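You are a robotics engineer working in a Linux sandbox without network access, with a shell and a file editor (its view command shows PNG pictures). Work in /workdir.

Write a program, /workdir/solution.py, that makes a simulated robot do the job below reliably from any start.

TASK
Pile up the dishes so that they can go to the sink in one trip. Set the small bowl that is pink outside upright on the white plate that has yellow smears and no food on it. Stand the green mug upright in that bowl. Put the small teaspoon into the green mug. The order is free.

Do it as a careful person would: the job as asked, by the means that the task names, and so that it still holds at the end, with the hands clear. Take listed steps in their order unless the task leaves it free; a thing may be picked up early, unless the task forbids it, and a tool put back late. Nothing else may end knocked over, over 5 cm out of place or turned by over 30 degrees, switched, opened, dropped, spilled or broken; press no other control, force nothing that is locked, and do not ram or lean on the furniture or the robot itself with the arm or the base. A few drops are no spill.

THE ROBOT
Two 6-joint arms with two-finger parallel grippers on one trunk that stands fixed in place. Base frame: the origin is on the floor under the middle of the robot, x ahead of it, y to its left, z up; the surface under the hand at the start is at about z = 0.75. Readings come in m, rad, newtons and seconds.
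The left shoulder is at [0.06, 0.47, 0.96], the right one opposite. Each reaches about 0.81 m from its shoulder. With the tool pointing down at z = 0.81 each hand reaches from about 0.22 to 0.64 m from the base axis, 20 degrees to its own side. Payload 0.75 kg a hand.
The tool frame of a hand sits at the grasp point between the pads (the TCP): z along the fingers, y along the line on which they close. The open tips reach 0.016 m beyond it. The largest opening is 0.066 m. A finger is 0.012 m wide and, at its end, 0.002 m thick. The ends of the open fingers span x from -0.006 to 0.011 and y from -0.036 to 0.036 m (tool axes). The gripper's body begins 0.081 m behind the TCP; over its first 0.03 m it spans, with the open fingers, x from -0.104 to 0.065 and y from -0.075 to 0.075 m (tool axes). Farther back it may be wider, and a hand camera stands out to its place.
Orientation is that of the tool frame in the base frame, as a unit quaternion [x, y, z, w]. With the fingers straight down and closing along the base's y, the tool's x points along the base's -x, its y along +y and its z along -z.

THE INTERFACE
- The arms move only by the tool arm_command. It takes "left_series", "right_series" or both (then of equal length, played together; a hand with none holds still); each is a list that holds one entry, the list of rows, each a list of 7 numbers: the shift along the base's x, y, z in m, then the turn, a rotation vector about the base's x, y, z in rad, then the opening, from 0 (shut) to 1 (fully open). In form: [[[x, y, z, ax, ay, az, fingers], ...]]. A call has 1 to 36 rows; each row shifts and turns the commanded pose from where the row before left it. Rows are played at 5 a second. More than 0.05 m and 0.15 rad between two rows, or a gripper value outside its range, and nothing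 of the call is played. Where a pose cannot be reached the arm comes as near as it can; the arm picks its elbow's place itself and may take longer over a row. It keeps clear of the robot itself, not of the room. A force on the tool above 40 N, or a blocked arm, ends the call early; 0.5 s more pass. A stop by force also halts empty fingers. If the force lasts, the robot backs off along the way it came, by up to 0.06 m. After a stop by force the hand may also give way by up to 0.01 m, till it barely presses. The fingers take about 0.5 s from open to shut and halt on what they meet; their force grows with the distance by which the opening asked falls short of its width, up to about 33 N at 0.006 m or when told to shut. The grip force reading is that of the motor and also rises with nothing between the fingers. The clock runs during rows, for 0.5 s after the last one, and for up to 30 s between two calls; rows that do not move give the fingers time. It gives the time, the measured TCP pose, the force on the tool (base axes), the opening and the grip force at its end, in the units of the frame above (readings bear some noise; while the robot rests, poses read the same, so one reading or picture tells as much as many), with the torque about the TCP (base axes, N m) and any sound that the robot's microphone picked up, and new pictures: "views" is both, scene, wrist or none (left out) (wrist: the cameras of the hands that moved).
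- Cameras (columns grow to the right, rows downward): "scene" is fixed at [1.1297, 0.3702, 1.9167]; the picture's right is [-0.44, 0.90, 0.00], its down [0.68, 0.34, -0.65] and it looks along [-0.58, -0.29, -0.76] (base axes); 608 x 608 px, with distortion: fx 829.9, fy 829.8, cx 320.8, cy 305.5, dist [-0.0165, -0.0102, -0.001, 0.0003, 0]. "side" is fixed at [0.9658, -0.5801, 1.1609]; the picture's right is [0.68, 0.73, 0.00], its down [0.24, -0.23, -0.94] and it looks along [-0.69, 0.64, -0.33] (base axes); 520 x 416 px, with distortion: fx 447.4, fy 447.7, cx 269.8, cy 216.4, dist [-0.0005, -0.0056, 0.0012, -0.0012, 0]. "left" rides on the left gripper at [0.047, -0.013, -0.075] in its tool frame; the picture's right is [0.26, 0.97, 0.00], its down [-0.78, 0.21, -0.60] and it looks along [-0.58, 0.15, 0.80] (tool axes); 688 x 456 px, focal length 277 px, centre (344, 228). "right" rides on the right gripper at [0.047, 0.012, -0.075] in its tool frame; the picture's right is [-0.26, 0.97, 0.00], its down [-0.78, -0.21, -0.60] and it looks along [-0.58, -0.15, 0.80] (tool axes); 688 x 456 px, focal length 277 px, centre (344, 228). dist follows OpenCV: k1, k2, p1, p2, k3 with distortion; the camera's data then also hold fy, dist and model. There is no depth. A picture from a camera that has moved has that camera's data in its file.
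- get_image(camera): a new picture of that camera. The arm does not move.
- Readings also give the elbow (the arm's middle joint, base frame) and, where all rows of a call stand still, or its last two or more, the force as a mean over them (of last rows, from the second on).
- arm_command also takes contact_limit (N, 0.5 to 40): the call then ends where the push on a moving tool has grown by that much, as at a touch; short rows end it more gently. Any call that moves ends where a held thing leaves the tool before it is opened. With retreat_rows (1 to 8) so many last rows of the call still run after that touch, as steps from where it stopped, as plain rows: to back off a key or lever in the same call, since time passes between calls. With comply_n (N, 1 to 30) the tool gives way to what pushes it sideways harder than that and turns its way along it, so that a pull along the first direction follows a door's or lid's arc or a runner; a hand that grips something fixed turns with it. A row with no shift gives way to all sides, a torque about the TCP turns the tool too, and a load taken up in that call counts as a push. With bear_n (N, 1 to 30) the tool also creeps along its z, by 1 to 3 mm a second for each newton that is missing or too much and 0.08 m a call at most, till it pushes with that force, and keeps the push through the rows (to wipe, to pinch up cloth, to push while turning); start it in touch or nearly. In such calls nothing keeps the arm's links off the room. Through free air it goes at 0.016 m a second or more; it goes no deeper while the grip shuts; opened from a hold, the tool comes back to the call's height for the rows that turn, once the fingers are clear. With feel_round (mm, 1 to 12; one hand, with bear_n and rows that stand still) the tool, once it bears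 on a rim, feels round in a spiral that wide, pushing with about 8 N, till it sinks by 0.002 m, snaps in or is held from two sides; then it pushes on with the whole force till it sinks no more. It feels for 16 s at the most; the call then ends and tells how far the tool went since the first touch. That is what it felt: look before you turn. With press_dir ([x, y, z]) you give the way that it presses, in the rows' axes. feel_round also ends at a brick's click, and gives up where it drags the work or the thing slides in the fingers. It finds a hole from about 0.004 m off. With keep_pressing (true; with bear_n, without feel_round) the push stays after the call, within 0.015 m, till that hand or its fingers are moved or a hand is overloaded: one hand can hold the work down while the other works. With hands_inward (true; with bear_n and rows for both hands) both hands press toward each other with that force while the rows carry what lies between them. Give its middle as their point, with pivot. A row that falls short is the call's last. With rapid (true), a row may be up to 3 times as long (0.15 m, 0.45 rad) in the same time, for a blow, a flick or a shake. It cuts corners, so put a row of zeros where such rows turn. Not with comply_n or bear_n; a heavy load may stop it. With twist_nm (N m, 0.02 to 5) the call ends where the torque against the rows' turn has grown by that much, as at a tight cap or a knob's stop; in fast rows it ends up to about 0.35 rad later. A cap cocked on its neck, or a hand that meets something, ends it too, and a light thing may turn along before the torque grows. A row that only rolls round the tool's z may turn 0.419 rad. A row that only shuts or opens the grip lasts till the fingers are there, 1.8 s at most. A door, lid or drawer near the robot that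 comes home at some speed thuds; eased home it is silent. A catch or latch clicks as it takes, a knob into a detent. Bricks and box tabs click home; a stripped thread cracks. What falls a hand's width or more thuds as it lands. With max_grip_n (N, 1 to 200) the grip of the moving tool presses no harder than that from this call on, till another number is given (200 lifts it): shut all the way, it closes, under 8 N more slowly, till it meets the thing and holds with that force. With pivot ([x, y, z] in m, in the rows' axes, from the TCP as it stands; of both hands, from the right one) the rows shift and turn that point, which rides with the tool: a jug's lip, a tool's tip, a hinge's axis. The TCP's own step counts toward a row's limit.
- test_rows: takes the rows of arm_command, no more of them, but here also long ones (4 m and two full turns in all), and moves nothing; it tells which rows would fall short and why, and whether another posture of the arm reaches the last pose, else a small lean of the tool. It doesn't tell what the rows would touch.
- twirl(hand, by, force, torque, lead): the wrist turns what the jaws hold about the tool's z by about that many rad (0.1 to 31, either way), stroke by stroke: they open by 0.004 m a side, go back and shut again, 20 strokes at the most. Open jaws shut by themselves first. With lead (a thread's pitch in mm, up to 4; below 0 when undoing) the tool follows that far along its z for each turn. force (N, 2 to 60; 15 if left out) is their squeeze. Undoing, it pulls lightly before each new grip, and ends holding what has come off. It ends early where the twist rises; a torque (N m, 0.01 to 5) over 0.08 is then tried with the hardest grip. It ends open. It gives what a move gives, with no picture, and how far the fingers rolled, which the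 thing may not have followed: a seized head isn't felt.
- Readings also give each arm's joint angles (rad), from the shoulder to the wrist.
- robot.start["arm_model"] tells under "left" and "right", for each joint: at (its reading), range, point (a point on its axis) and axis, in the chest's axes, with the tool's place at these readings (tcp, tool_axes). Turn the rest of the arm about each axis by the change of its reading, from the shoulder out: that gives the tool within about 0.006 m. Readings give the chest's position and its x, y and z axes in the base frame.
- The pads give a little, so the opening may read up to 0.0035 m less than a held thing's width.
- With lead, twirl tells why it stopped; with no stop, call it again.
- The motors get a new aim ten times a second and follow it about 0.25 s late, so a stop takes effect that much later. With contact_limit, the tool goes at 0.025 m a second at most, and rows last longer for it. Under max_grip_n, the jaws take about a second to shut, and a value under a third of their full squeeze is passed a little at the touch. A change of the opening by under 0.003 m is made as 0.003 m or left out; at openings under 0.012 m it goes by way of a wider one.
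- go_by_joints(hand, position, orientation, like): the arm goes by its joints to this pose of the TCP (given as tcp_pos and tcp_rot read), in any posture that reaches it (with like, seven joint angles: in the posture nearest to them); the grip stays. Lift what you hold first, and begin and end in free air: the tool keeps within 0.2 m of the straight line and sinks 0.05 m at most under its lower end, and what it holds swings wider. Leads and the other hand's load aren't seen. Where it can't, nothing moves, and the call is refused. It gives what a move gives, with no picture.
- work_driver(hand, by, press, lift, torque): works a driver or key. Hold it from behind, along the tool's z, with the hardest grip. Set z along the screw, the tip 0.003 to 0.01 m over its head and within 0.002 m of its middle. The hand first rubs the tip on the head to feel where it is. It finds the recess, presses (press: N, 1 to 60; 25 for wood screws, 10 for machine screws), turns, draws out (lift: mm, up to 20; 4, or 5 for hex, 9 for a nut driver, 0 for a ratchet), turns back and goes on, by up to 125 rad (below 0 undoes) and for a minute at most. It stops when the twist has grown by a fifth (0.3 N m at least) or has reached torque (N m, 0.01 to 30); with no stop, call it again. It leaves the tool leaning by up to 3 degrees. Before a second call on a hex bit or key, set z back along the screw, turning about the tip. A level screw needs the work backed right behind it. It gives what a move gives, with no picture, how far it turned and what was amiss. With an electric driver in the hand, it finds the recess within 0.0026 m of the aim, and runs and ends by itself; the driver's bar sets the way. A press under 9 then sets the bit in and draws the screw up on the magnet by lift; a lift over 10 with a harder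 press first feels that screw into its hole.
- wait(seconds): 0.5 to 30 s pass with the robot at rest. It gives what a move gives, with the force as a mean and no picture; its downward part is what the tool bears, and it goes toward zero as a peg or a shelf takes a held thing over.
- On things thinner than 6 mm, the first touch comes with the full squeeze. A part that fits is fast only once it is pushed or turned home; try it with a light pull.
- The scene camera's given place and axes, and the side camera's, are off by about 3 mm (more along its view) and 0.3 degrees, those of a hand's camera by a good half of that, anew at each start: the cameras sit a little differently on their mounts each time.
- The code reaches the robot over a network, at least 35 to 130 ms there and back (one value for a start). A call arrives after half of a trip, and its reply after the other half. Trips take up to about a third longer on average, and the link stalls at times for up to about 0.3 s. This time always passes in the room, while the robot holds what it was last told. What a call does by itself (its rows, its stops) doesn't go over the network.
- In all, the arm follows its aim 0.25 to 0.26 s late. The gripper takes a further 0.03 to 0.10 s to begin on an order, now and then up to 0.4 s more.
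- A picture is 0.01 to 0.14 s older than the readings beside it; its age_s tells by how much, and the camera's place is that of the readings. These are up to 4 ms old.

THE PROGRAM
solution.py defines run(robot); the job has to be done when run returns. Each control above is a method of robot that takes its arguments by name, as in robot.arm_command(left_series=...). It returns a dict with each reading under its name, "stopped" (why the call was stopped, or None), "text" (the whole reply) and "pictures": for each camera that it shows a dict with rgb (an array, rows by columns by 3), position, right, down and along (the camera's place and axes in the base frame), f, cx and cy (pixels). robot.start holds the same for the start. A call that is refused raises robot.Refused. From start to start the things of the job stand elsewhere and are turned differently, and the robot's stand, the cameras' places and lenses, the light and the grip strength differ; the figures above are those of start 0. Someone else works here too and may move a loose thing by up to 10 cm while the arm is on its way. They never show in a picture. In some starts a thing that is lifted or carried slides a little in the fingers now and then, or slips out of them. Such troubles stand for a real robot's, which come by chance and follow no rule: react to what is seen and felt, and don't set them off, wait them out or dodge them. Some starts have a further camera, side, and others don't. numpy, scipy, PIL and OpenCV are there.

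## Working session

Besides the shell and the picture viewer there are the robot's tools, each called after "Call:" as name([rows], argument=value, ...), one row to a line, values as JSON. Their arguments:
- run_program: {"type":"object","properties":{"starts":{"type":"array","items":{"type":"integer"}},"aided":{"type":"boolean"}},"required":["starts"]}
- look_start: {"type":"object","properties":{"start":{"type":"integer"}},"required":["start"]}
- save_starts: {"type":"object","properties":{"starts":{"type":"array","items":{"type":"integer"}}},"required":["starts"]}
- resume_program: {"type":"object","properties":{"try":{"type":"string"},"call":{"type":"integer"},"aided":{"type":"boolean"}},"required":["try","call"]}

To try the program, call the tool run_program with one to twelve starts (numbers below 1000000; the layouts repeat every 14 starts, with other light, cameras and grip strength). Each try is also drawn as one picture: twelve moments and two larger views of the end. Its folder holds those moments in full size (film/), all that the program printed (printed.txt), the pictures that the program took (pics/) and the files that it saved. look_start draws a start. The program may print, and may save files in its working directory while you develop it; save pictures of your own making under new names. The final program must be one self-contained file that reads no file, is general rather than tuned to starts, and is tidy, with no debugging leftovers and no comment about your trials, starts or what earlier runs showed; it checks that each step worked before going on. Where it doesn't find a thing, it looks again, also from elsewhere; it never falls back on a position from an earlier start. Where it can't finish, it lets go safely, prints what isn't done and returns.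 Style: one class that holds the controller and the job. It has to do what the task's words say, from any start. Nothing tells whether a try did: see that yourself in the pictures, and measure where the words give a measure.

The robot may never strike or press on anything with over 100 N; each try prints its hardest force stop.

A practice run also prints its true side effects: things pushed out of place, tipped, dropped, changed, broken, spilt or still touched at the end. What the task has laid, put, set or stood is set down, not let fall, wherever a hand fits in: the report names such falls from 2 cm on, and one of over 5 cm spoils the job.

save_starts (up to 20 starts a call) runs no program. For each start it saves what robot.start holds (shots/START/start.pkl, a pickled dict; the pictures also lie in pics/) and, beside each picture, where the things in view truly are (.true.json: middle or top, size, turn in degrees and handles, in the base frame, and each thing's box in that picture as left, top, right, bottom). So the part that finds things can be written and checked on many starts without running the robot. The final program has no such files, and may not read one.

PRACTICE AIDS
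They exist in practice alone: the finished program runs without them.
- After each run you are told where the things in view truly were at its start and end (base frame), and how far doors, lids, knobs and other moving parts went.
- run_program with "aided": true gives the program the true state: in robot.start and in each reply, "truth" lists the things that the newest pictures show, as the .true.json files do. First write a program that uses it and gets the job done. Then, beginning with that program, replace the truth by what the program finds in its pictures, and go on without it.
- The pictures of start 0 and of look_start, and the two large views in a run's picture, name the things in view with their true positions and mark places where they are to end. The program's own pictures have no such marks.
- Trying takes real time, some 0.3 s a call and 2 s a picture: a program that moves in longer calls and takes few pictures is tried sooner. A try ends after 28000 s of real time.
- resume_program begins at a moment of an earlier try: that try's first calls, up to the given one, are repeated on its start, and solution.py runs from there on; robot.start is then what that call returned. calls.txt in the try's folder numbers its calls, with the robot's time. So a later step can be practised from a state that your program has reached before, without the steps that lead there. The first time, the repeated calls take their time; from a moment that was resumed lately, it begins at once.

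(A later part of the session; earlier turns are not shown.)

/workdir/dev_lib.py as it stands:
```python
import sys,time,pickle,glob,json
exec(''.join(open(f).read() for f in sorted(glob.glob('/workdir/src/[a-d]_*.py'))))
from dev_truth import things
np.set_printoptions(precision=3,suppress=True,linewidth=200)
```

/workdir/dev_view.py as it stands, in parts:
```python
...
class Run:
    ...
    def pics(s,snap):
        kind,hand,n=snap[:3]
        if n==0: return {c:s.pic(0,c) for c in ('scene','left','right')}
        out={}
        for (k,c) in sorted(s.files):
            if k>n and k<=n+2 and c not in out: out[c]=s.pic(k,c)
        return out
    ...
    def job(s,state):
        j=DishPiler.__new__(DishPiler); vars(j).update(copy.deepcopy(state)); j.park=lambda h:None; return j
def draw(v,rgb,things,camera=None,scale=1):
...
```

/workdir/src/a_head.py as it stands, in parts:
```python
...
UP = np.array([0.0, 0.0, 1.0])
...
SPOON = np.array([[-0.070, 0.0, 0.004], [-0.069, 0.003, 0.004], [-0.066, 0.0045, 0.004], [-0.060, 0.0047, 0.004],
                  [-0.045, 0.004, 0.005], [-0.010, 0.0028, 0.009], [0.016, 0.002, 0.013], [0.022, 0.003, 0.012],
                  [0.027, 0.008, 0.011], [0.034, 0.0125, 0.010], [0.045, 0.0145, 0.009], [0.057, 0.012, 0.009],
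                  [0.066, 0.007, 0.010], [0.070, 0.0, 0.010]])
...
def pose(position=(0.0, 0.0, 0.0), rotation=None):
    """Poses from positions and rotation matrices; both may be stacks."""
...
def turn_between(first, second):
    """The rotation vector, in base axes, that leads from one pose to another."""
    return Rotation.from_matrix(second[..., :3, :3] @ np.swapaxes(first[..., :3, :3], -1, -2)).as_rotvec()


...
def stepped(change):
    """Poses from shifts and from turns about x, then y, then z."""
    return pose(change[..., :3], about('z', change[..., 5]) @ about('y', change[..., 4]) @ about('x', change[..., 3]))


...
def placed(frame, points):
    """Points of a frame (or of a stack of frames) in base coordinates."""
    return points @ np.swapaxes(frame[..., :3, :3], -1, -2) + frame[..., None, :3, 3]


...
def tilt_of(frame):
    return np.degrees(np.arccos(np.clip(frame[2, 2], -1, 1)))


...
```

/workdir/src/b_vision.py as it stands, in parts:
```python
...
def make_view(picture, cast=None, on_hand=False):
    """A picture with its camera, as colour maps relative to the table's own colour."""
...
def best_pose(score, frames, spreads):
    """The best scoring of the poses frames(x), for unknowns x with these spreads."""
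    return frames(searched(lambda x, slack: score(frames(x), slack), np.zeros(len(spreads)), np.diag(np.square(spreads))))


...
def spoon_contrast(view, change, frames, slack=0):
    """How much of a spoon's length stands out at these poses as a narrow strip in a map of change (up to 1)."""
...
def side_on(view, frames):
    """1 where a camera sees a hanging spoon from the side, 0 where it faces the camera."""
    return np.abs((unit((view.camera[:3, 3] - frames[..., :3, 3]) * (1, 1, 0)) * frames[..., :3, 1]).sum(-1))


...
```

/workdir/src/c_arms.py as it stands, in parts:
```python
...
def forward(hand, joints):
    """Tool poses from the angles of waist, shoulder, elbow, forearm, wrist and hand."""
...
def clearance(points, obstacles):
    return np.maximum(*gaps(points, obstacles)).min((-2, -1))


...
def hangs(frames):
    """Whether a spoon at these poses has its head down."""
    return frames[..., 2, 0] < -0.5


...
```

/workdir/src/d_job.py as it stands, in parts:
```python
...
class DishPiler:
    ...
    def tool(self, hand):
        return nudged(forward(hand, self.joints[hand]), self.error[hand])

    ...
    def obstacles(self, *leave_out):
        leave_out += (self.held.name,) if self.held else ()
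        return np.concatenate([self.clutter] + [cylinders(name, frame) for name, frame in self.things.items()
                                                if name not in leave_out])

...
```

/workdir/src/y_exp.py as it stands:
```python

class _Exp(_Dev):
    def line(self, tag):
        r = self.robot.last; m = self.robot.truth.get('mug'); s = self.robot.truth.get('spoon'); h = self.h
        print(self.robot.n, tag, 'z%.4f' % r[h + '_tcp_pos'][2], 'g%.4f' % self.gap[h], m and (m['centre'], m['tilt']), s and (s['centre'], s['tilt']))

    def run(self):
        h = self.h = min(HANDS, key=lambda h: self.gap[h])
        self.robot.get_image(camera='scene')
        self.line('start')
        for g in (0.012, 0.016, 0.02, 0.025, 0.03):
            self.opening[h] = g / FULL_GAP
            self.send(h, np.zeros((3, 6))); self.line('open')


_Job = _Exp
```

View /workdir/viz/a.png

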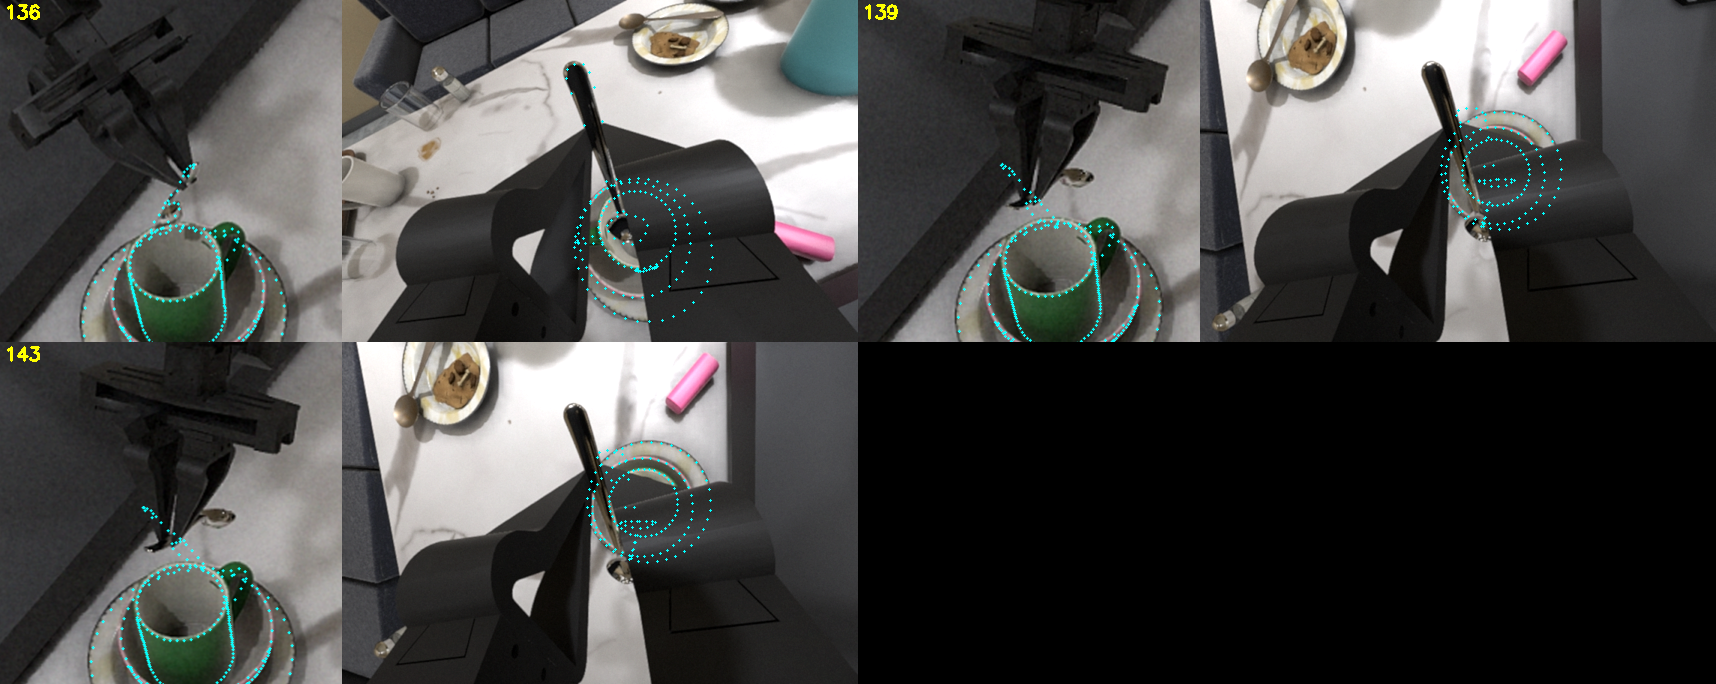

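```bash
cd /workdir; cat > dev_w1.py <<'E'
from dev_view import *
def cases(minrun):
    for d in sorted(glob.glob('runs/*/log.pkl')):
        tag=d.split('/')[1]
        if int(tag[:3])<minrun: continue
        R=Run(tag)
        for i,sn in enumerate(R.looks):
            kind,hand,n,before,after,T=sn
            if kind=='look' and after['held'] and after['held'].name=='spoon' and 'spoon' in T: yield tag,R,i
if __name__=='__main__':
  last=None
  for tag,R,i in cases(int(sys.argv[1])):
    kind,hand,n,before,after,T=R.looks[i]; j=R.job(after); tool=j.tool(hand); held=after['held']; f=tool@held.pose
    c=np.array(T['spoon']['centre']); pinch=placed(tool,np.array([[0,0,.014]]))[0]
    key=(tag,tuple(np.round(held.origin[:3,3],4)))
    if last is None or last[0]!=key: last=[key,held.pose.copy(),[]]
    f0=tool@last[1]
    ch=np.degrees(np.linalg.norm(turn_between(f0,f)))
    pitch=lambda F:np.degrees(np.arcsin(-F[2,0]))
    if hangs(f0) or hangs(f):
        rolled=j.gap[hand]<0.003
        # true elevation of the spoon's axis, unrolled spoon only
        if ch>3 or (not rolled and abs(T['spoon']['tilt']-tilt_of(f0))>9): print(tag[1:],n,'g%.1f'%(1000*j.gap[hand]),'first-model T%.0f'%tilt_of(f0),'now-model T%.0f'%tilt_of(f),'true T%d'%T['spoon']['tilt'],'changed %.0f'%ch,'cam',np.sign(held.pose[0,0]))
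E
python dev_w1.py 13
```

```text
13_start35 110 g7.3 first-model T72 now-model T72 true T96 changed 0 cam -1.0
13_start35 116 g7.3 first-model T72 now-model T72 true T96 changed 0 cam -1.0
13_start35 120 g7.3 first-model T72 now-model T72 true T87 changed 0 cam -1.0
14_start47 248 g7.3 first-model T72 now-model T72 true T82 changed 0 cam -1.0
14_start47 252 g7.3 first-model T72 now-model T72 true T82 changed 0 cam -1.0
14_start47 256 g7.3 first-model T71 now-model T43 true T81 changed 34 cam -1.0
15_start60 240 g7.2 first-model T72 now-model T72 true T85 changed 0 cam 1.0
15_start60 244 g7.2 first-model T72 now-model T72 true T84 changed 0 cam 1.0
15_start60 247 g7.2 first-model T72 now-model T72 true T85 changed 0 cam 1.0
16_start66 89 g8.0 first-model T72 now-model T72 true T108 changed 0 cam -1.0
16_start66 93 g8.0 first-model T72 now-model T72 true T108 changed 0 cam -1.0
16_start66 96 g8.0 first-model T72 now-model T72 true T108 changed 0 cam -1.0
17_start85 193 g5.0 first-model T72 now-model T72 true T108 changed 0 cam -1.0
17_start85 196 g5.0 first-model T71 now-model T71 true T108 changed 0 cam -1.0
17_start85 199 g5.0 first-model T72 now-model T72 true T107 changed 0 cam -1.0
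25_start100 137 g7.0 first-model T44 now-model T74 true T43 changed 32 cam -1.0
25_start100 141 g7.0 first-model T43 now-model T72 true T42 changed 32 cam -1.0
25_start100 146 g7.0 first-model T72 now-model T72 true T73 changed 13 cam -1.0
25_start96 100 g1.4 first-model T57 now-model T72 true T93 changed 27 cam -1.0
25_start96 104 g1.4 first-model T57 now-model T72 true T94 changed 27 cam -1.0
```

```bash
cd /workdir; cat > dev_w2.py <<'E'
from dev_w1 import *
sel=[('13_start35',110),('14_start47',248),('15_start60',240),('16_start66',89),('25_start96',100),('25_start95',0),('25_start99',0),('25_start101',0),('25_start103',0),('17_start90',0),('15_start57',0),('16_start74',0)]
ims=[]
for tag,n in sel:
    R=Run('0'+tag)
    c=[sn for sn in R.looks if sn[0]=='look' and sn[4]['held'] and sn[4]['held'].name=='spoon' and hangs(R.job(sn[4]).tool(sn[1])@sn[4]['held'].pose) and (not n or sn[2]==n)][0]
    hand=c[1]; P=R.pics(c)[hand]; v=make_view(P,c[4]['casts'][hand],True); mount=np.linalg.inv(forward(hand,c[4]['joints'][hand]))@v.camera
    im=draw(v,P['rgb'],{'spoon':c[4]['held'].pose},mount)[:,160:560].copy(); cv2.putText(im,tag+' T%d'%c[5]['spoon']['tilt'],(5,20),0,0.6,(0,255,255),2); ims.append(im)
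cv2.imwrite('viz/a.png',np.vstack([np.hstack(ims[i:i+4]) for i in range(0,12,4)]))
E
python dev_w2.py
```

```text
(no output)
```

View /workdir/viz/a.png

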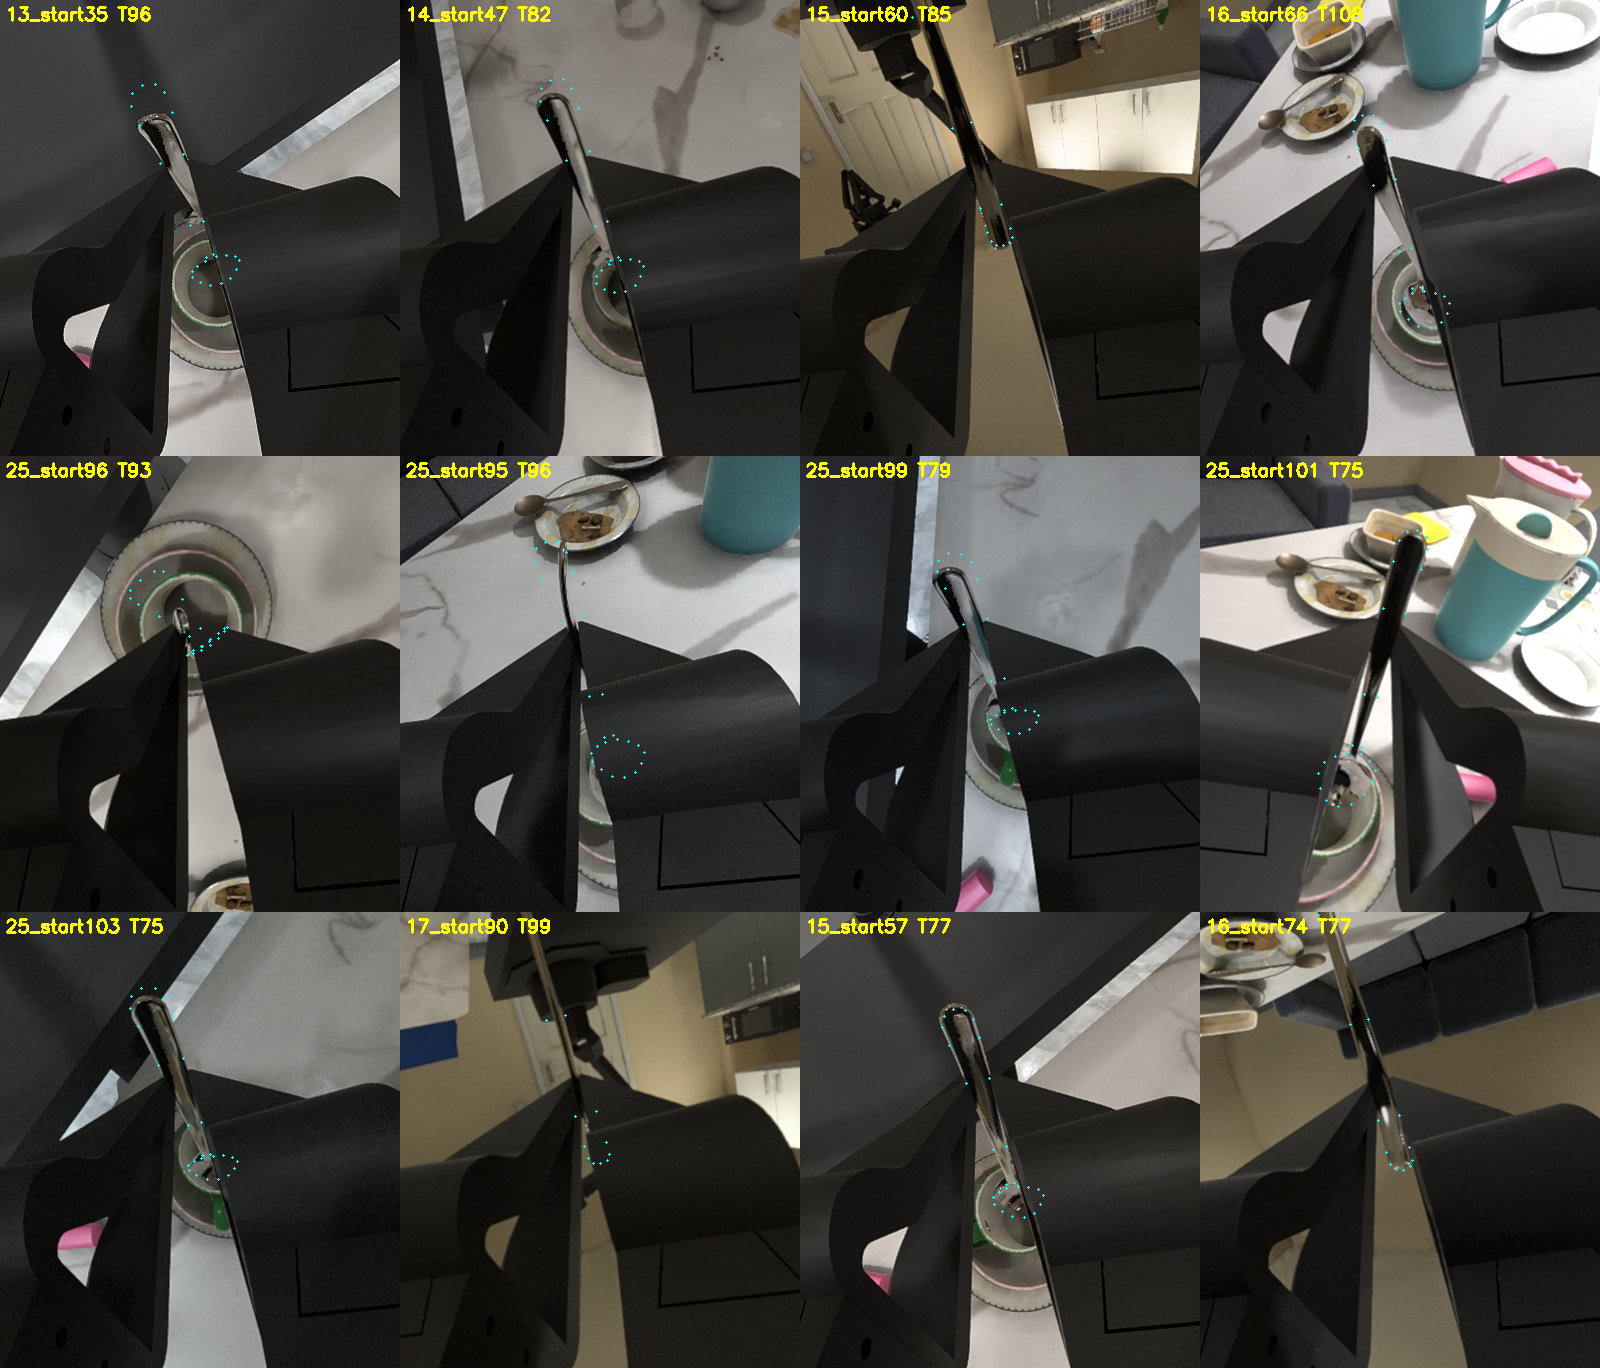

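```bash
cd /workdir; cat > dev_w3.py <<'E'
from dev_w1 import *
from multiprocessing import Pool
def one(c):
    tag,i=c; R=Run(tag); sn=R.looks[i]; kind,hand,n,before,after,T=sn
    j=R.job(after); tool=j.tool(hand); guess=tool@after['held'].pose
    if not hangs(guess) or clearance(placed(guess,SPOON[-1:]),j.obstacles())<=0.005: return None
    sv=[x for x in R.looks if x[0]=='survey' and x[2]<n][-1]
    backdrop=make_view(R.pics(sv)['scene'],after['casts']['scene']); P=R.pics(sn); view=make_view(P['scene'],after['casts']['scene'])
    change = np.abs(view.maps['dark'] - backdrop.maps['dark']).clip(0, 0.3)
    along = (placed(tool, 0.012 * UP[None])[0] - guess[:3, 3]) @ guess[:3, 0]
    pinch = pose((along, 0.0, np.interp(along, SPOON[:, 0], SPOON[:, 2])))
    def fit(swing):
        spreads = np.array([0.005, 0.004, 0.004, 0.15, swing, 0.03])
        frame = best_pose(lambda frames, slack: spoon_contrast(view, change, frames, (slack - 1) // 2),
                          lambda x: guess @ pinch @ stepped(np.clip(x, -2.5 * spreads, 2.5 * spreads)) @ np.linalg.inv(pinch), spreads)
        return frame, spoon_contrast(view, change, frame)
    f,s=fit(0.25); f0,s0=fit(0.03)
    c=np.array(T['spoon']['centre']); e=lambda F:1000*np.linalg.norm(placed(F,np.array([[0,0,.007]]))[0]-c+(after['things']['bowl'][:3,3]-T['bowl']['centre'])*(-1,-1,0))
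    return s-s0,'%s %d g%.1f side %.2f s %.2f s0 %.2f swing %.0f trueT %d err %.0f->%.0f'%(tag[1:],n,1000*j.gap[hand],side_on(view,tool),s,s0,np.degrees(turn_between(guess,f)@guess[:3,1]),T['spoon']['tilt'],e(guess),e(f))
if __name__=='__main__':
    C=[(t,i) for t,R,i in cases(int(sys.argv[1]))]
    with Pool(4) as p: out=[o for o in p.map(one,C) if o]
    print(len(out))
    for o in sorted(out,reverse=True)[:28]: print(o[1])
E
python dev_w3.py 9
```

```text
167
25_start96 97 g1.4 side 0.94 s 0.59 s0 0.07 swing 16 trueT 98 err 21->11
25_start100 141 g7.0 side 0.52 s 0.35 s0 0.05 swing -31 trueT 42 err 22->16
25_start100 137 g7.0 side 0.52 s 0.27 s0 0.12 swing -24 trueT 43 err 24->16
25_start100 134 g7.0 side 0.58 s 0.34 s0 0.19 swing 30 trueT 72 err 4->22
13_start30 167 g6.8 side 0.21 s 0.54 s0 0.40 swing 26 trueT 73 err 7->27
12_start7 204 g6.7 side 0.46 s 0.52 s0 0.41 swing -14 trueT 73 err 7->8
16_start76 178 g1.3 side 0.54 s 0.60 s0 0.50 swing 10 trueT 99 err 6->12
25_start96 100 g1.4 side 0.97 s 0.66 s0 0.56 swing -7 trueT 93 err 10->14
25_start100 194 g7.0 side 0.59 s 0.29 s0 0.20 swing 28 trueT 69 err 5->25
16_start76 135 g1.3 side 0.54 s 0.56 s0 0.47 swing 9 trueT 99 err 6->5
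14_start47 252 g7.3 side 0.86 s 0.23 s0 0.16 swing 9 trueT 82 err 6->7
16_start66 93 g8.0 side 0.42 s 0.32 s0 0.25 swing -36 trueT 108 err 5->20
16_start76 174 g1.3 side 0.54 s 0.58 s0 0.52 swing 10 trueT 100 err 6->11
25_start102 243 g1.6 side 0.96 s 0.43 s0 0.37 swing -1 trueT 97 err 12->11
16_start76 229 g7.7 side 0.73 s 0.67 s0 0.61 swing -8 trueT 71 err 7->4
16_start74 163 g7.0 side 0.54 s 0.29 s0 0.23 swing 6 trueT 77 err 8->8
16_start72 147 g7.4 side 0.66 s 0.49 s0 0.43 swing 10 trueT 77 err 5->10
13_start35 110 g7.3 side 0.37 s 0.46 s0 0.41 swing 16 trueT 96 err 15->8
15_start60 244 g7.2 side 0.39 s 0.31 s0 0.26 swing -22 trueT 84 err 4->14
25_start104 134 g1.4 side 0.66 s 0.50 s0 0.45 swing 8 trueT 99 err 7->6
15_start56 125 g7.0 side 0.66 s 0.66 s0 0.61 swing -2 trueT 75 err 5->2
13_start30 163 g6.8 side 0.21 s 0.54 s0 0.49 swing 6 trueT 73 err 6->5
16_start47 93 g8.1 side 0.77 s 0.08 s0 0.04 swing -12 trueT 74 err 5->13
12_start8 173 g5.8 side 0.98 s 0.55 s0 0.51 swing 2 trueT 104 err 21->26
17_start88 226 g6.9 side 0.59 s 0.38 s0 0.33 swing 5 trueT 76 err 6->7
12_start4 144 g6.5 side 0.07 s 0.69 s0 0.65 swing 8 trueT 73 err 4->9
16_start47 97 g8.1 side 0.77 s 0.27 s0 0.23 swing -14 trueT 73 err 4->16
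13_start39 133 g7.1 side 1.00 s 0.82 s0 0.78 swing 7 trueT 80 err 11->9
```

```bash
cd /workdir && wc -l src/*.py && cat build.sh && cat edit.py && cat src/a_head.py
```

```text
  125 src/a_head.py
  509 src/b_vision.py
  191 src/c_arms.py
  710 src/d_job.py
   16 src/y_exp.py
  117 src/z_dev.py
 1668 total
#!/bin/sh
cd /workdir
case "$1" in
final) cat src/[a-d]_*.py > solution.py;;
exp) cat src/[a-d]_*.py src/z_dev.py src/y_exp.py > solution.py;;
*) cat src/[a-d]_*.py src/z_dev.py > solution.py;;
esac
python -c "import ast;ast.parse(open('solution.py').read())" && wc -l solution.py
def sub(f,a,b):
    f='/workdir/src/'+{'a':'a_head.py','b':'b_vision.py','c':'c_arms.py','d':'d_job.py','z':'z_dev.py'}[f]
    s=open(f).read(); assert s.count(a)==1,(a,s.count(a)); open(f,'w').write(s.replace(a,b))
def cut(f,a,b,new):
    f='/workdir/src/'+{'a':'a_head.py','b':'b_vision.py','c':'c_arms.py','d':'d_job.py','z':'z_dev.py'}[f]
    s=open(f).read(); assert s.count(a)==1,(a,s.count(a)); i=s.index(a); k=s.index(b,i) if b else len(s); open(f,'w').write(s[:i]+new+s[k:])
"""Pile up the dishes: the pink bowl on the smeared plate, the green mug in the
bowl, the teaspoon in the mug.

Poses are 4x4 matrices in the base frame. A thing's frame has its origin under
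its middle, z up, and x toward the mug's handle or the spoon's head.
"""
from contextlib import suppress
from types import SimpleNamespace

import cv2
import numpy as np
from scipy.linalg import block_diag
from scipy.ndimage import map_coordinates
from scipy.spatial.transform import Rotation

TABLE = 0.75
HANDS = ('left', 'right')
UP = np.array([0.0, 0.0, 1.0])
WORK_AREA = ((0.14, 0.86), (-0.66, 0.56))
SPOON_AREA = ((0.22, 0.8), (-0.55, 0.5))
LEVEL = (0.01, 0.01, 1e-5, 1e-5, 1e-5, 1e-5)

# The round things. Going outward over the rim, at radius `ring` and height
# `rim`, the picture turns to `colour`. `wall` lists heights and radii of the
# coloured outside.
ROUND = {
    'plate': SimpleNamespace(colour='dark', ring=0.0905, rim=0.0245, radius=0.0925, height=0.028, floor=0.005, wall=None),
    'bowl': SimpleNamespace(colour='pink', ring=0.0655, rim=0.0605, radius=0.0675, height=0.062, floor=0.018, wall=np.array(
        [[0.008, 0.031], [0.014, 0.040], [0.022, 0.048], [0.030, 0.055], [0.040, 0.061], [0.050, 0.065], [0.061, 0.067]])),
    'mug': SimpleNamespace(colour='green', ring=0.0363, rim=0.0935, radius=0.039, height=0.095, floor=0.010, wall=np.array(
        [[0.003, 0.038], [0.030, 0.038], [0.050, 0.038], [0.065, 0.038], [0.080, 0.038], [0.093, 0.038]])),
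    'cup': SimpleNamespace(colour='dark', ring=0.038, rim=0.091, radius=0.042, height=0.095, wall=None),
}
# The teaspoon as it lies: place along it, half width and height.
SPOON = np.array([[-0.070, 0.0, 0.004], [-0.069, 0.003, 0.004], [-0.066, 0.0045, 0.004], [-0.060, 0.0047, 0.004],
                  [-0.045, 0.004, 0.005], [-0.010, 0.0028, 0.009], [0.016, 0.002, 0.013], [0.022, 0.003, 0.012],
                  [0.027, 0.008, 0.011], [0.034, 0.0125, 0.010], [0.045, 0.0145, 0.009], [0.057, 0.012, 0.009],
                  [0.066, 0.007, 0.010], [0.070, 0.0, 0.010]])
SPOON_HEAD = np.array([0.045, 0.0, 0.009])
# The middle of the mug's handle, as distance from the axis and height.
HANDLE = np.array([[0.046, 0.082], [0.056, 0.080], [0.065, 0.073], [0.071, 0.062],
                   [0.071, 0.050], [0.065, 0.039], [0.056, 0.032], [0.046, 0.029]])


# ------------------------------------------------------------------ geometry

def pose(position=(0.0, 0.0, 0.0), rotation=None):
    """Poses from positions and rotation matrices; both may be stacks."""
    position = np.asarray(position, float)
    rotation = np.eye(3) if rotation is None else np.asarray(rotation, float)
    out = np.zeros(np.broadcast_shapes(position.shape[:-1], rotation.shape[:-2]) + (4, 4))
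    out[..., :3, :3], out[..., :3, 3], out[..., 3, 3] = rotation, position, 1.0
    return out


def turn(vector):
    """Rotation matrices from rotation vectors."""
    vector = np.asarray(vector, float)
    return Rotation.from_rotvec(vector.reshape(-1, 3)).as_matrix().reshape(vector.shape + (3,))


def about(axis, angle):
    """Rotation matrices about 'x', 'y' or 'z'."""
    return turn(np.asarray(angle, float)[..., None] * np.eye(3)['xyz'.index(axis)])


def turn_between(first, second):
    """The rotation vector, in base axes, that leads from one pose to another."""
    return Rotation.from_matrix(second[..., :3, :3] @ np.swapaxes(first[..., :3, :3], -1, -2)).as_rotvec()


def nudged(frame, change):
    """A pose shifted by change[:3] and turned about its origin by change[3:]."""
    change = np.asarray(change, float)
    return pose(frame[..., :3, 3] + change[..., :3], turn(change[..., 3:]) @ frame[..., :3, :3])


def stepped(change):
    """Poses from shifts and from turns about x, then y, then z."""
    return pose(change[..., :3], about('z', change[..., 5]) @ about('y', change[..., 4]) @ about('x', change[..., 3]))


def shifted(frame, shift):
    return pose(frame[..., :3, 3] + shift, frame[..., :3, :3])


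def placed(frame, points):
    """Points of a frame (or of a stack of frames) in base coordinates."""
    return points @ np.swapaxes(frame[..., :3, :3], -1, -2) + frame[..., None, :3, 3]


def unit(vector):
    return vector / (np.linalg.norm(vector, axis=-1, keepdims=True) + 1e-12)


def heading(angle):
    angle = np.asarray(angle, float)
    return np.stack([np.cos(angle), np.sin(angle), np.zeros_like(angle)], -1)


def grid(*axes):
    """All combinations of the given values, one per row."""
    return np.stack(np.meshgrid(*axes, indexing='ij'), -1).reshape(-1, len(axes))


def circle(count):
    return np.arange(count) * 2 * np.pi / count


def tilt_of(frame):
    return np.degrees(np.arccos(np.clip(frame[2, 2], -1, 1)))


def yaw_of(frame):
    return np.arctan2(frame[1, 0], frame[0, 0])


def levelled(frame, height=TABLE):
    return pose((*frame[:2, 3], height), about('z', yaw_of(frame)))


def apart(first, second):
    """Level distance between the origins of two poses."""
    return np.linalg.norm(first[..., :2, 3] - second[..., :2, 3], axis=-1)
```

```bash
cd /workdir && cat src/c_arms.py
```

```text
# ---------------------------------------------------------------------- arms

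SHOULDER = {'left': np.array([0.06, 0.47, 0.96]), 'right': np.array([0.06, -0.47, 0.96])}
UPPER_ARM, FOREARM, HAND, FULL_GAP = np.array([0.0595, 0.0, 0.3]), 0.3, 0.2, 0.066
CAMERA = np.array([0.047, 0.0, -0.075])
PARKED = np.array([0.0, -0.55, 1.95, 0.0, 1.74, 0.0])


def forward(hand, joints):
    """Tool poses from the angles of waist, shoulder, elbow, forearm, wrist and hand."""
    waist, shoulder, elbow, roll, wrist, spin = np.moveaxis(joints, -1, 0)
    forearm = about('z', waist) @ about('y', shoulder + elbow)
    tool = forearm @ about('z', roll) @ about('y', wrist) @ about('z', spin)
    return pose(SHOULDER[hand] + about('z', waist) @ about('y', shoulder) @ UPPER_ARM
                + FOREARM * forearm[..., 2] + HAND * tool[..., 2], tool)


def inverse(hand, tools):
    """Joint angles for tool poses, with the elbow up and the wrist bent down."""
    x, y, z = np.moveaxis(tools[..., :3, 3] - HAND * tools[..., :3, 2] - SHOULDER[hand], -1, 0)
    upper = np.linalg.norm(UPPER_ARM)
    span = np.clip(np.sqrt(x * x + y * y + z * z), 0.05, upper + FOREARM - 0.001)
    waist, slope = np.arctan2(y, x), np.arctan2(np.hypot(x, y), z)
    shoulder = (slope - np.arccos((upper ** 2 + span ** 2 - FOREARM ** 2) / (2 * upper * span))
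                - np.arctan2(UPPER_ARM[0], UPPER_ARM[2]))
    forearm = slope + np.arccos((FOREARM ** 2 + span ** 2 - upper ** 2) / (2 * FOREARM * span))
    rest = np.swapaxes(about('z', waist) @ about('y', forearm), -1, -2) @ tools[..., :3, :3]
    return np.stack([waist, shoulder, forearm - shoulder, np.arctan2(rest[..., 1, 2], rest[..., 0, 2]),
                     np.arccos(np.clip(rest[..., 2, 2], -1, 1)), np.arctan2(rest[..., 2, 1], -rest[..., 2, 0])], -1)


def wrist_reach(joints):
    """Level distance of the wrist from the shoulder."""
    shoulder, elbow = joints[..., 1], joints[..., 2]
    return UPPER_ARM[0] * np.cos(shoulder) + UPPER_ARM[2] * np.sin(shoulder) + FOREARM * np.sin(shoulder + elbow)


def strain(joints):
    """How near postures come to the arm's limits: 0 is easy, 1 is the most to be planned for."""
    waist, shoulder, elbow, roll, wrist, spin = np.moveaxis(joints, -1, 0)
    measures = ((np.abs(waist), 1.3, 1.7), (shoulder, 1.05, 1.18), (elbow, 0.8, 0.42), (np.abs(roll), 2.0, 2.7),
                (wrist, 0.6, 0.28), (wrist, 1.85, 2.05), (np.abs(spin), 2.3, 2.8), (wrist_reach(joints), 0.24, 0.17))
    return np.max([(value - easy) / (most - easy) for value, easy, most in measures], 0).clip(0)


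def stretch(joints):
    """0 for a bent arm, 1 and more for one so straight that it is clumsy and its friction reads as a large force."""
    return np.maximum(1.0 - joints[..., 2], 0.0) / 0.4


def lead(joints, sliding):
    """How far the motors' aim lies beyond the joints, against sag and against
    friction in the way (-1 to 1) in which each joint last slid."""
    reach = wrist_reach(joints)
    beyond = np.array([0.004, 0.002, 0.005, 0.003, 0.003, 0.003]) * sliding
    beyond[..., 1] += reach * (0.028 * sliding[..., 1] - 0.05)
    return beyond


def paced(hand, path, speed):
    """A joint path cut into steps of up to `speed` metres that begin and end gently."""
    steps = np.maximum(np.linalg.norm(np.diff(forward(hand, path)[:, :3, 3], axis=0), axis=1),
                       0.25 * np.abs(np.diff(path, axis=0)).max(1))
    way = np.r_[0.0, np.cumsum(steps * (1 + stretch(path[1:]) ** 2))]
    time = np.linspace(0, 1, int(1.5 * way[-1] / speed) + 3)
    return np.stack([np.interp(way[-1] * time ** 2 * (3 - 2 * time), way, joint) for joint in path.T], -1)


def straight(start, goal, count=12):
    """Poses on the straight way from one pose to another."""
    change = np.r_[goal[:3, 3] - start[:3, 3], turn_between(start, goal)]
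    return nudged(start, np.linspace(0, 1, count)[:, None] * change)


# ------------------------------------------------------------ room and grasps

# The hand as points of the tool frame: its body with camera and wrist, and its fingers.
BODY = np.r_[grid(np.linspace(-0.104, 0.065, 5), np.linspace(-0.075, 0.075, 5), [-0.081]),
             grid((-0.104, 0.075), (-0.075, 0.075), [-0.115]), grid([0.06], (-0.03, 0.03), [-0.062]),
             grid((-0.05, 0.05), (-0.05, 0.05), [-0.2])]
FINGERS = np.r_[grid((-0.007, 0.007), (-0.025, 0.025), [0.016]), grid((-0.013, 0.013), (-0.036, 0.036), [-0.02]),
                grid((-0.02, 0.02), (-0.05, 0.05), [-0.055])]
TIPS = grid((-0.004, 0.004), (-0.5, 0.5), [0.016])
# Obstacles are upright cylinders: x, y, radius and height of the top.
TABLE_TOP = np.array([[0.0, 0.0, 9.0, TABLE]])
MAST = np.array([[0.0, 0.0, 0.07, 2.0]])
SUPPORT = {'bowl': 'plate', 'mug': 'bowl', 'spoon': 'mug'}
# The mug's handle reaches over the bowl's rim, so the mug stands off the bowl's middle.
MUG_SEAT = pose((-0.0112, 0.0, 0.0))
MOST_MOVES = 12
HOLDING_GAP = 0.0007
# Places along the spoon at which it can be pinched, and how unsafe each is.
SPOON_PINCHES = ((-0.05, -0.041, -0.033, -0.024, -0.005, 0.045), (3.0, 1.5, 0.0, 0.7, 1.0, 5.0))
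WIDEST_HOLD = {'bowl': 0.018, 'mug': 0.018, 'spoon': 0.034}
HOVER = {'bowl': 0.05, 'mug': 0.05, 'spoon': 0.028}
SLIDE = {'bowl': 0.005, 'mug': 0.011}
OPEN_GAP = {'bowl': 0.05, 'mug': 0.042, 'spoon': 0.042}


def cylinders(name, frame):
    """A thing as obstacles."""
    if name == 'spoon':
        parts = np.array([[along, 0.0, 0.014, 0.012] for along in (-0.06, -0.03, 0.0, 0.03, 0.058)])
    else:
        parts = np.array([[0.0, 0.0, ROUND[name].height, ROUND[name].radius]] + [[0.06, 0.0, 0.088, 0.018]] * (name == 'mug'))
    tops = placed(frame, parts[:, :3])
    return np.c_[tops[:, :2], parts[:, 3], tops[:, 2]]


def underside(name):
    """Points of a thing that meet an obstacle first."""
    if name == 'spoon':
        return spoon_points(SPOON[:, 0], (-1, 1))
    wall = wall_points(name, 14)[0].reshape(14, -1, 3)[:, ::3].reshape(-1, 3)
    return np.r_[wall, np.insert(HANDLE[3:], 1, 0.0, axis=1)] if name == 'mug' else wall


def gaps(points, obstacles):
    """How far points lie beside and above each obstacle."""
    beside = np.hypot(points[..., None, 0] - obstacles[:, 0], points[..., None, 1] - obstacles[:, 1]) - obstacles[:, 2]
    return beside, points[..., None, 2] - obstacles[:, 3]


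def clearance(points, obstacles):
    return np.maximum(*gaps(points, obstacles)).min((-2, -1))


def rise_over(points, obstacles, margin):
    """How far each set of points has to rise to clear the obstacles by a margin."""
    beside, above = gaps(points, obstacles)
    return np.where(beside < margin, margin - above, 0.0).max((-2, -1)).clip(0)


def ramped(rises, positions, slope=1.5):
    """Rises along a way, begun and ended early enough to be taken at a slope."""
    way = np.r_[0.0, np.cumsum(np.linalg.norm(np.diff(positions, axis=0), axis=1))]
    return (rises - slope * np.abs(way[:, None] - way)).max(1)


def grasps(name):
    """Ways to pinch a thing: tool poses in its frame before and after the fingers shut, and what each costs."""
    down = pose(rotation=about('y', np.pi))
    if name == 'spoon':
        # The light spoon turns into line with pads that come at it askew.
        along, skew, pitch, flip = grid(SPOON_PINCHES[0], np.radians(np.arange(-45, 46, 15)),
                                        np.radians(np.arange(-45, 46, 9)), (0.0, np.pi)).T
        pinch = pose(along[:, None] * (1, 0, 0) + 0.002 * UP)
        tools = pose(rotation=about('y', pitch) @ about('z', flip)) @ down @ pose((0.0, 0.0, -0.016))
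        risks = (pitch / 0.8) ** 2 + (skew / 0.45) ** 2 * np.where(along > -0.02, 3, 1) + np.interp(along, *SPOON_PINCHES)
        return pinch @ pose(rotation=about('z', skew)) @ tools, pinch @ tools, risks
    slants = np.radians([10, 20, 30, 35, 40, 45, 50, 54])
    side, pitch, flip = grid(circle(24) if name == 'bowl' else circle(24)[4:-3], np.r_[0, slants, -slants], (0.0, np.pi)).T
    # The more the fingers slant along the curved wall, the less deep they can lie flat on it.
    lean, deepest = (np.radians(20), 0.014) if name == 'bowl' else (0.0, 0.02)
    depth = np.minimum(deepest, np.interp(np.degrees(np.abs(pitch)), (25, 40, 50, 55), (0.02, 0.013, 0.007, 0.005)))
    rim = pose((ROUND[name].radius - 0.002, 0.0, ROUND[name].height), about('y', lean) @ about('z', np.pi / 2))
    tools = pose(rotation=about('z', side)) @ rim @ pose(-depth[:, None] * UP, about('y', pitch) @ about('z', flip)) @ down
    return tools, tools, (pitch / 0.7) ** 2 + (pitch / 0.7) ** 8


def hangs(frames):
    """Whether a spoon at these poses has its head down."""
    return frames[..., 2, 0] < -0.5


def overlap(name, hold):
    """How far the fingertips reach down over a dish's rim."""
    return ROUND[name].height - placed(hold, TIPS * (1, 0, 1))[:, 2].mean() if name in ROUND else 0.0


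def raised(tools, distance):
    """Tool poses moved upward within the plane between the pads."""
    closing = tools[..., :3, 1]
    return shifted(tools, distance * unit(UP - closing * closing[..., 2:]))


def standing_off(tools):
    """Where the hand stands to look at what it is about to take or has let go."""
    return shifted(raised(tools, 0.03), -0.04 * tools[..., :3, 2])


def resting_poses(name, support):
    """The poses in which a thing may be left on or in its support."""
    turns = pose(support[:3, 3] + ROUND[SUPPORT[name]].floor * support[:3, 2], about('z', circle(24)))
    if name != 'spoon':
        return turns @ MUG_SEAT if name == 'mug' else turns
    leans = np.radians([-18, 18])
    head_down = pose(np.c_[0.016 * np.sign(leans), 0 * leans, 0 * leans], about('y', np.pi / 2 - leans))
    return (turns[:, None] @ head_down @ pose(-SPOON[-1] * (1, 0, 1))).reshape(-1, 4, 4)
```

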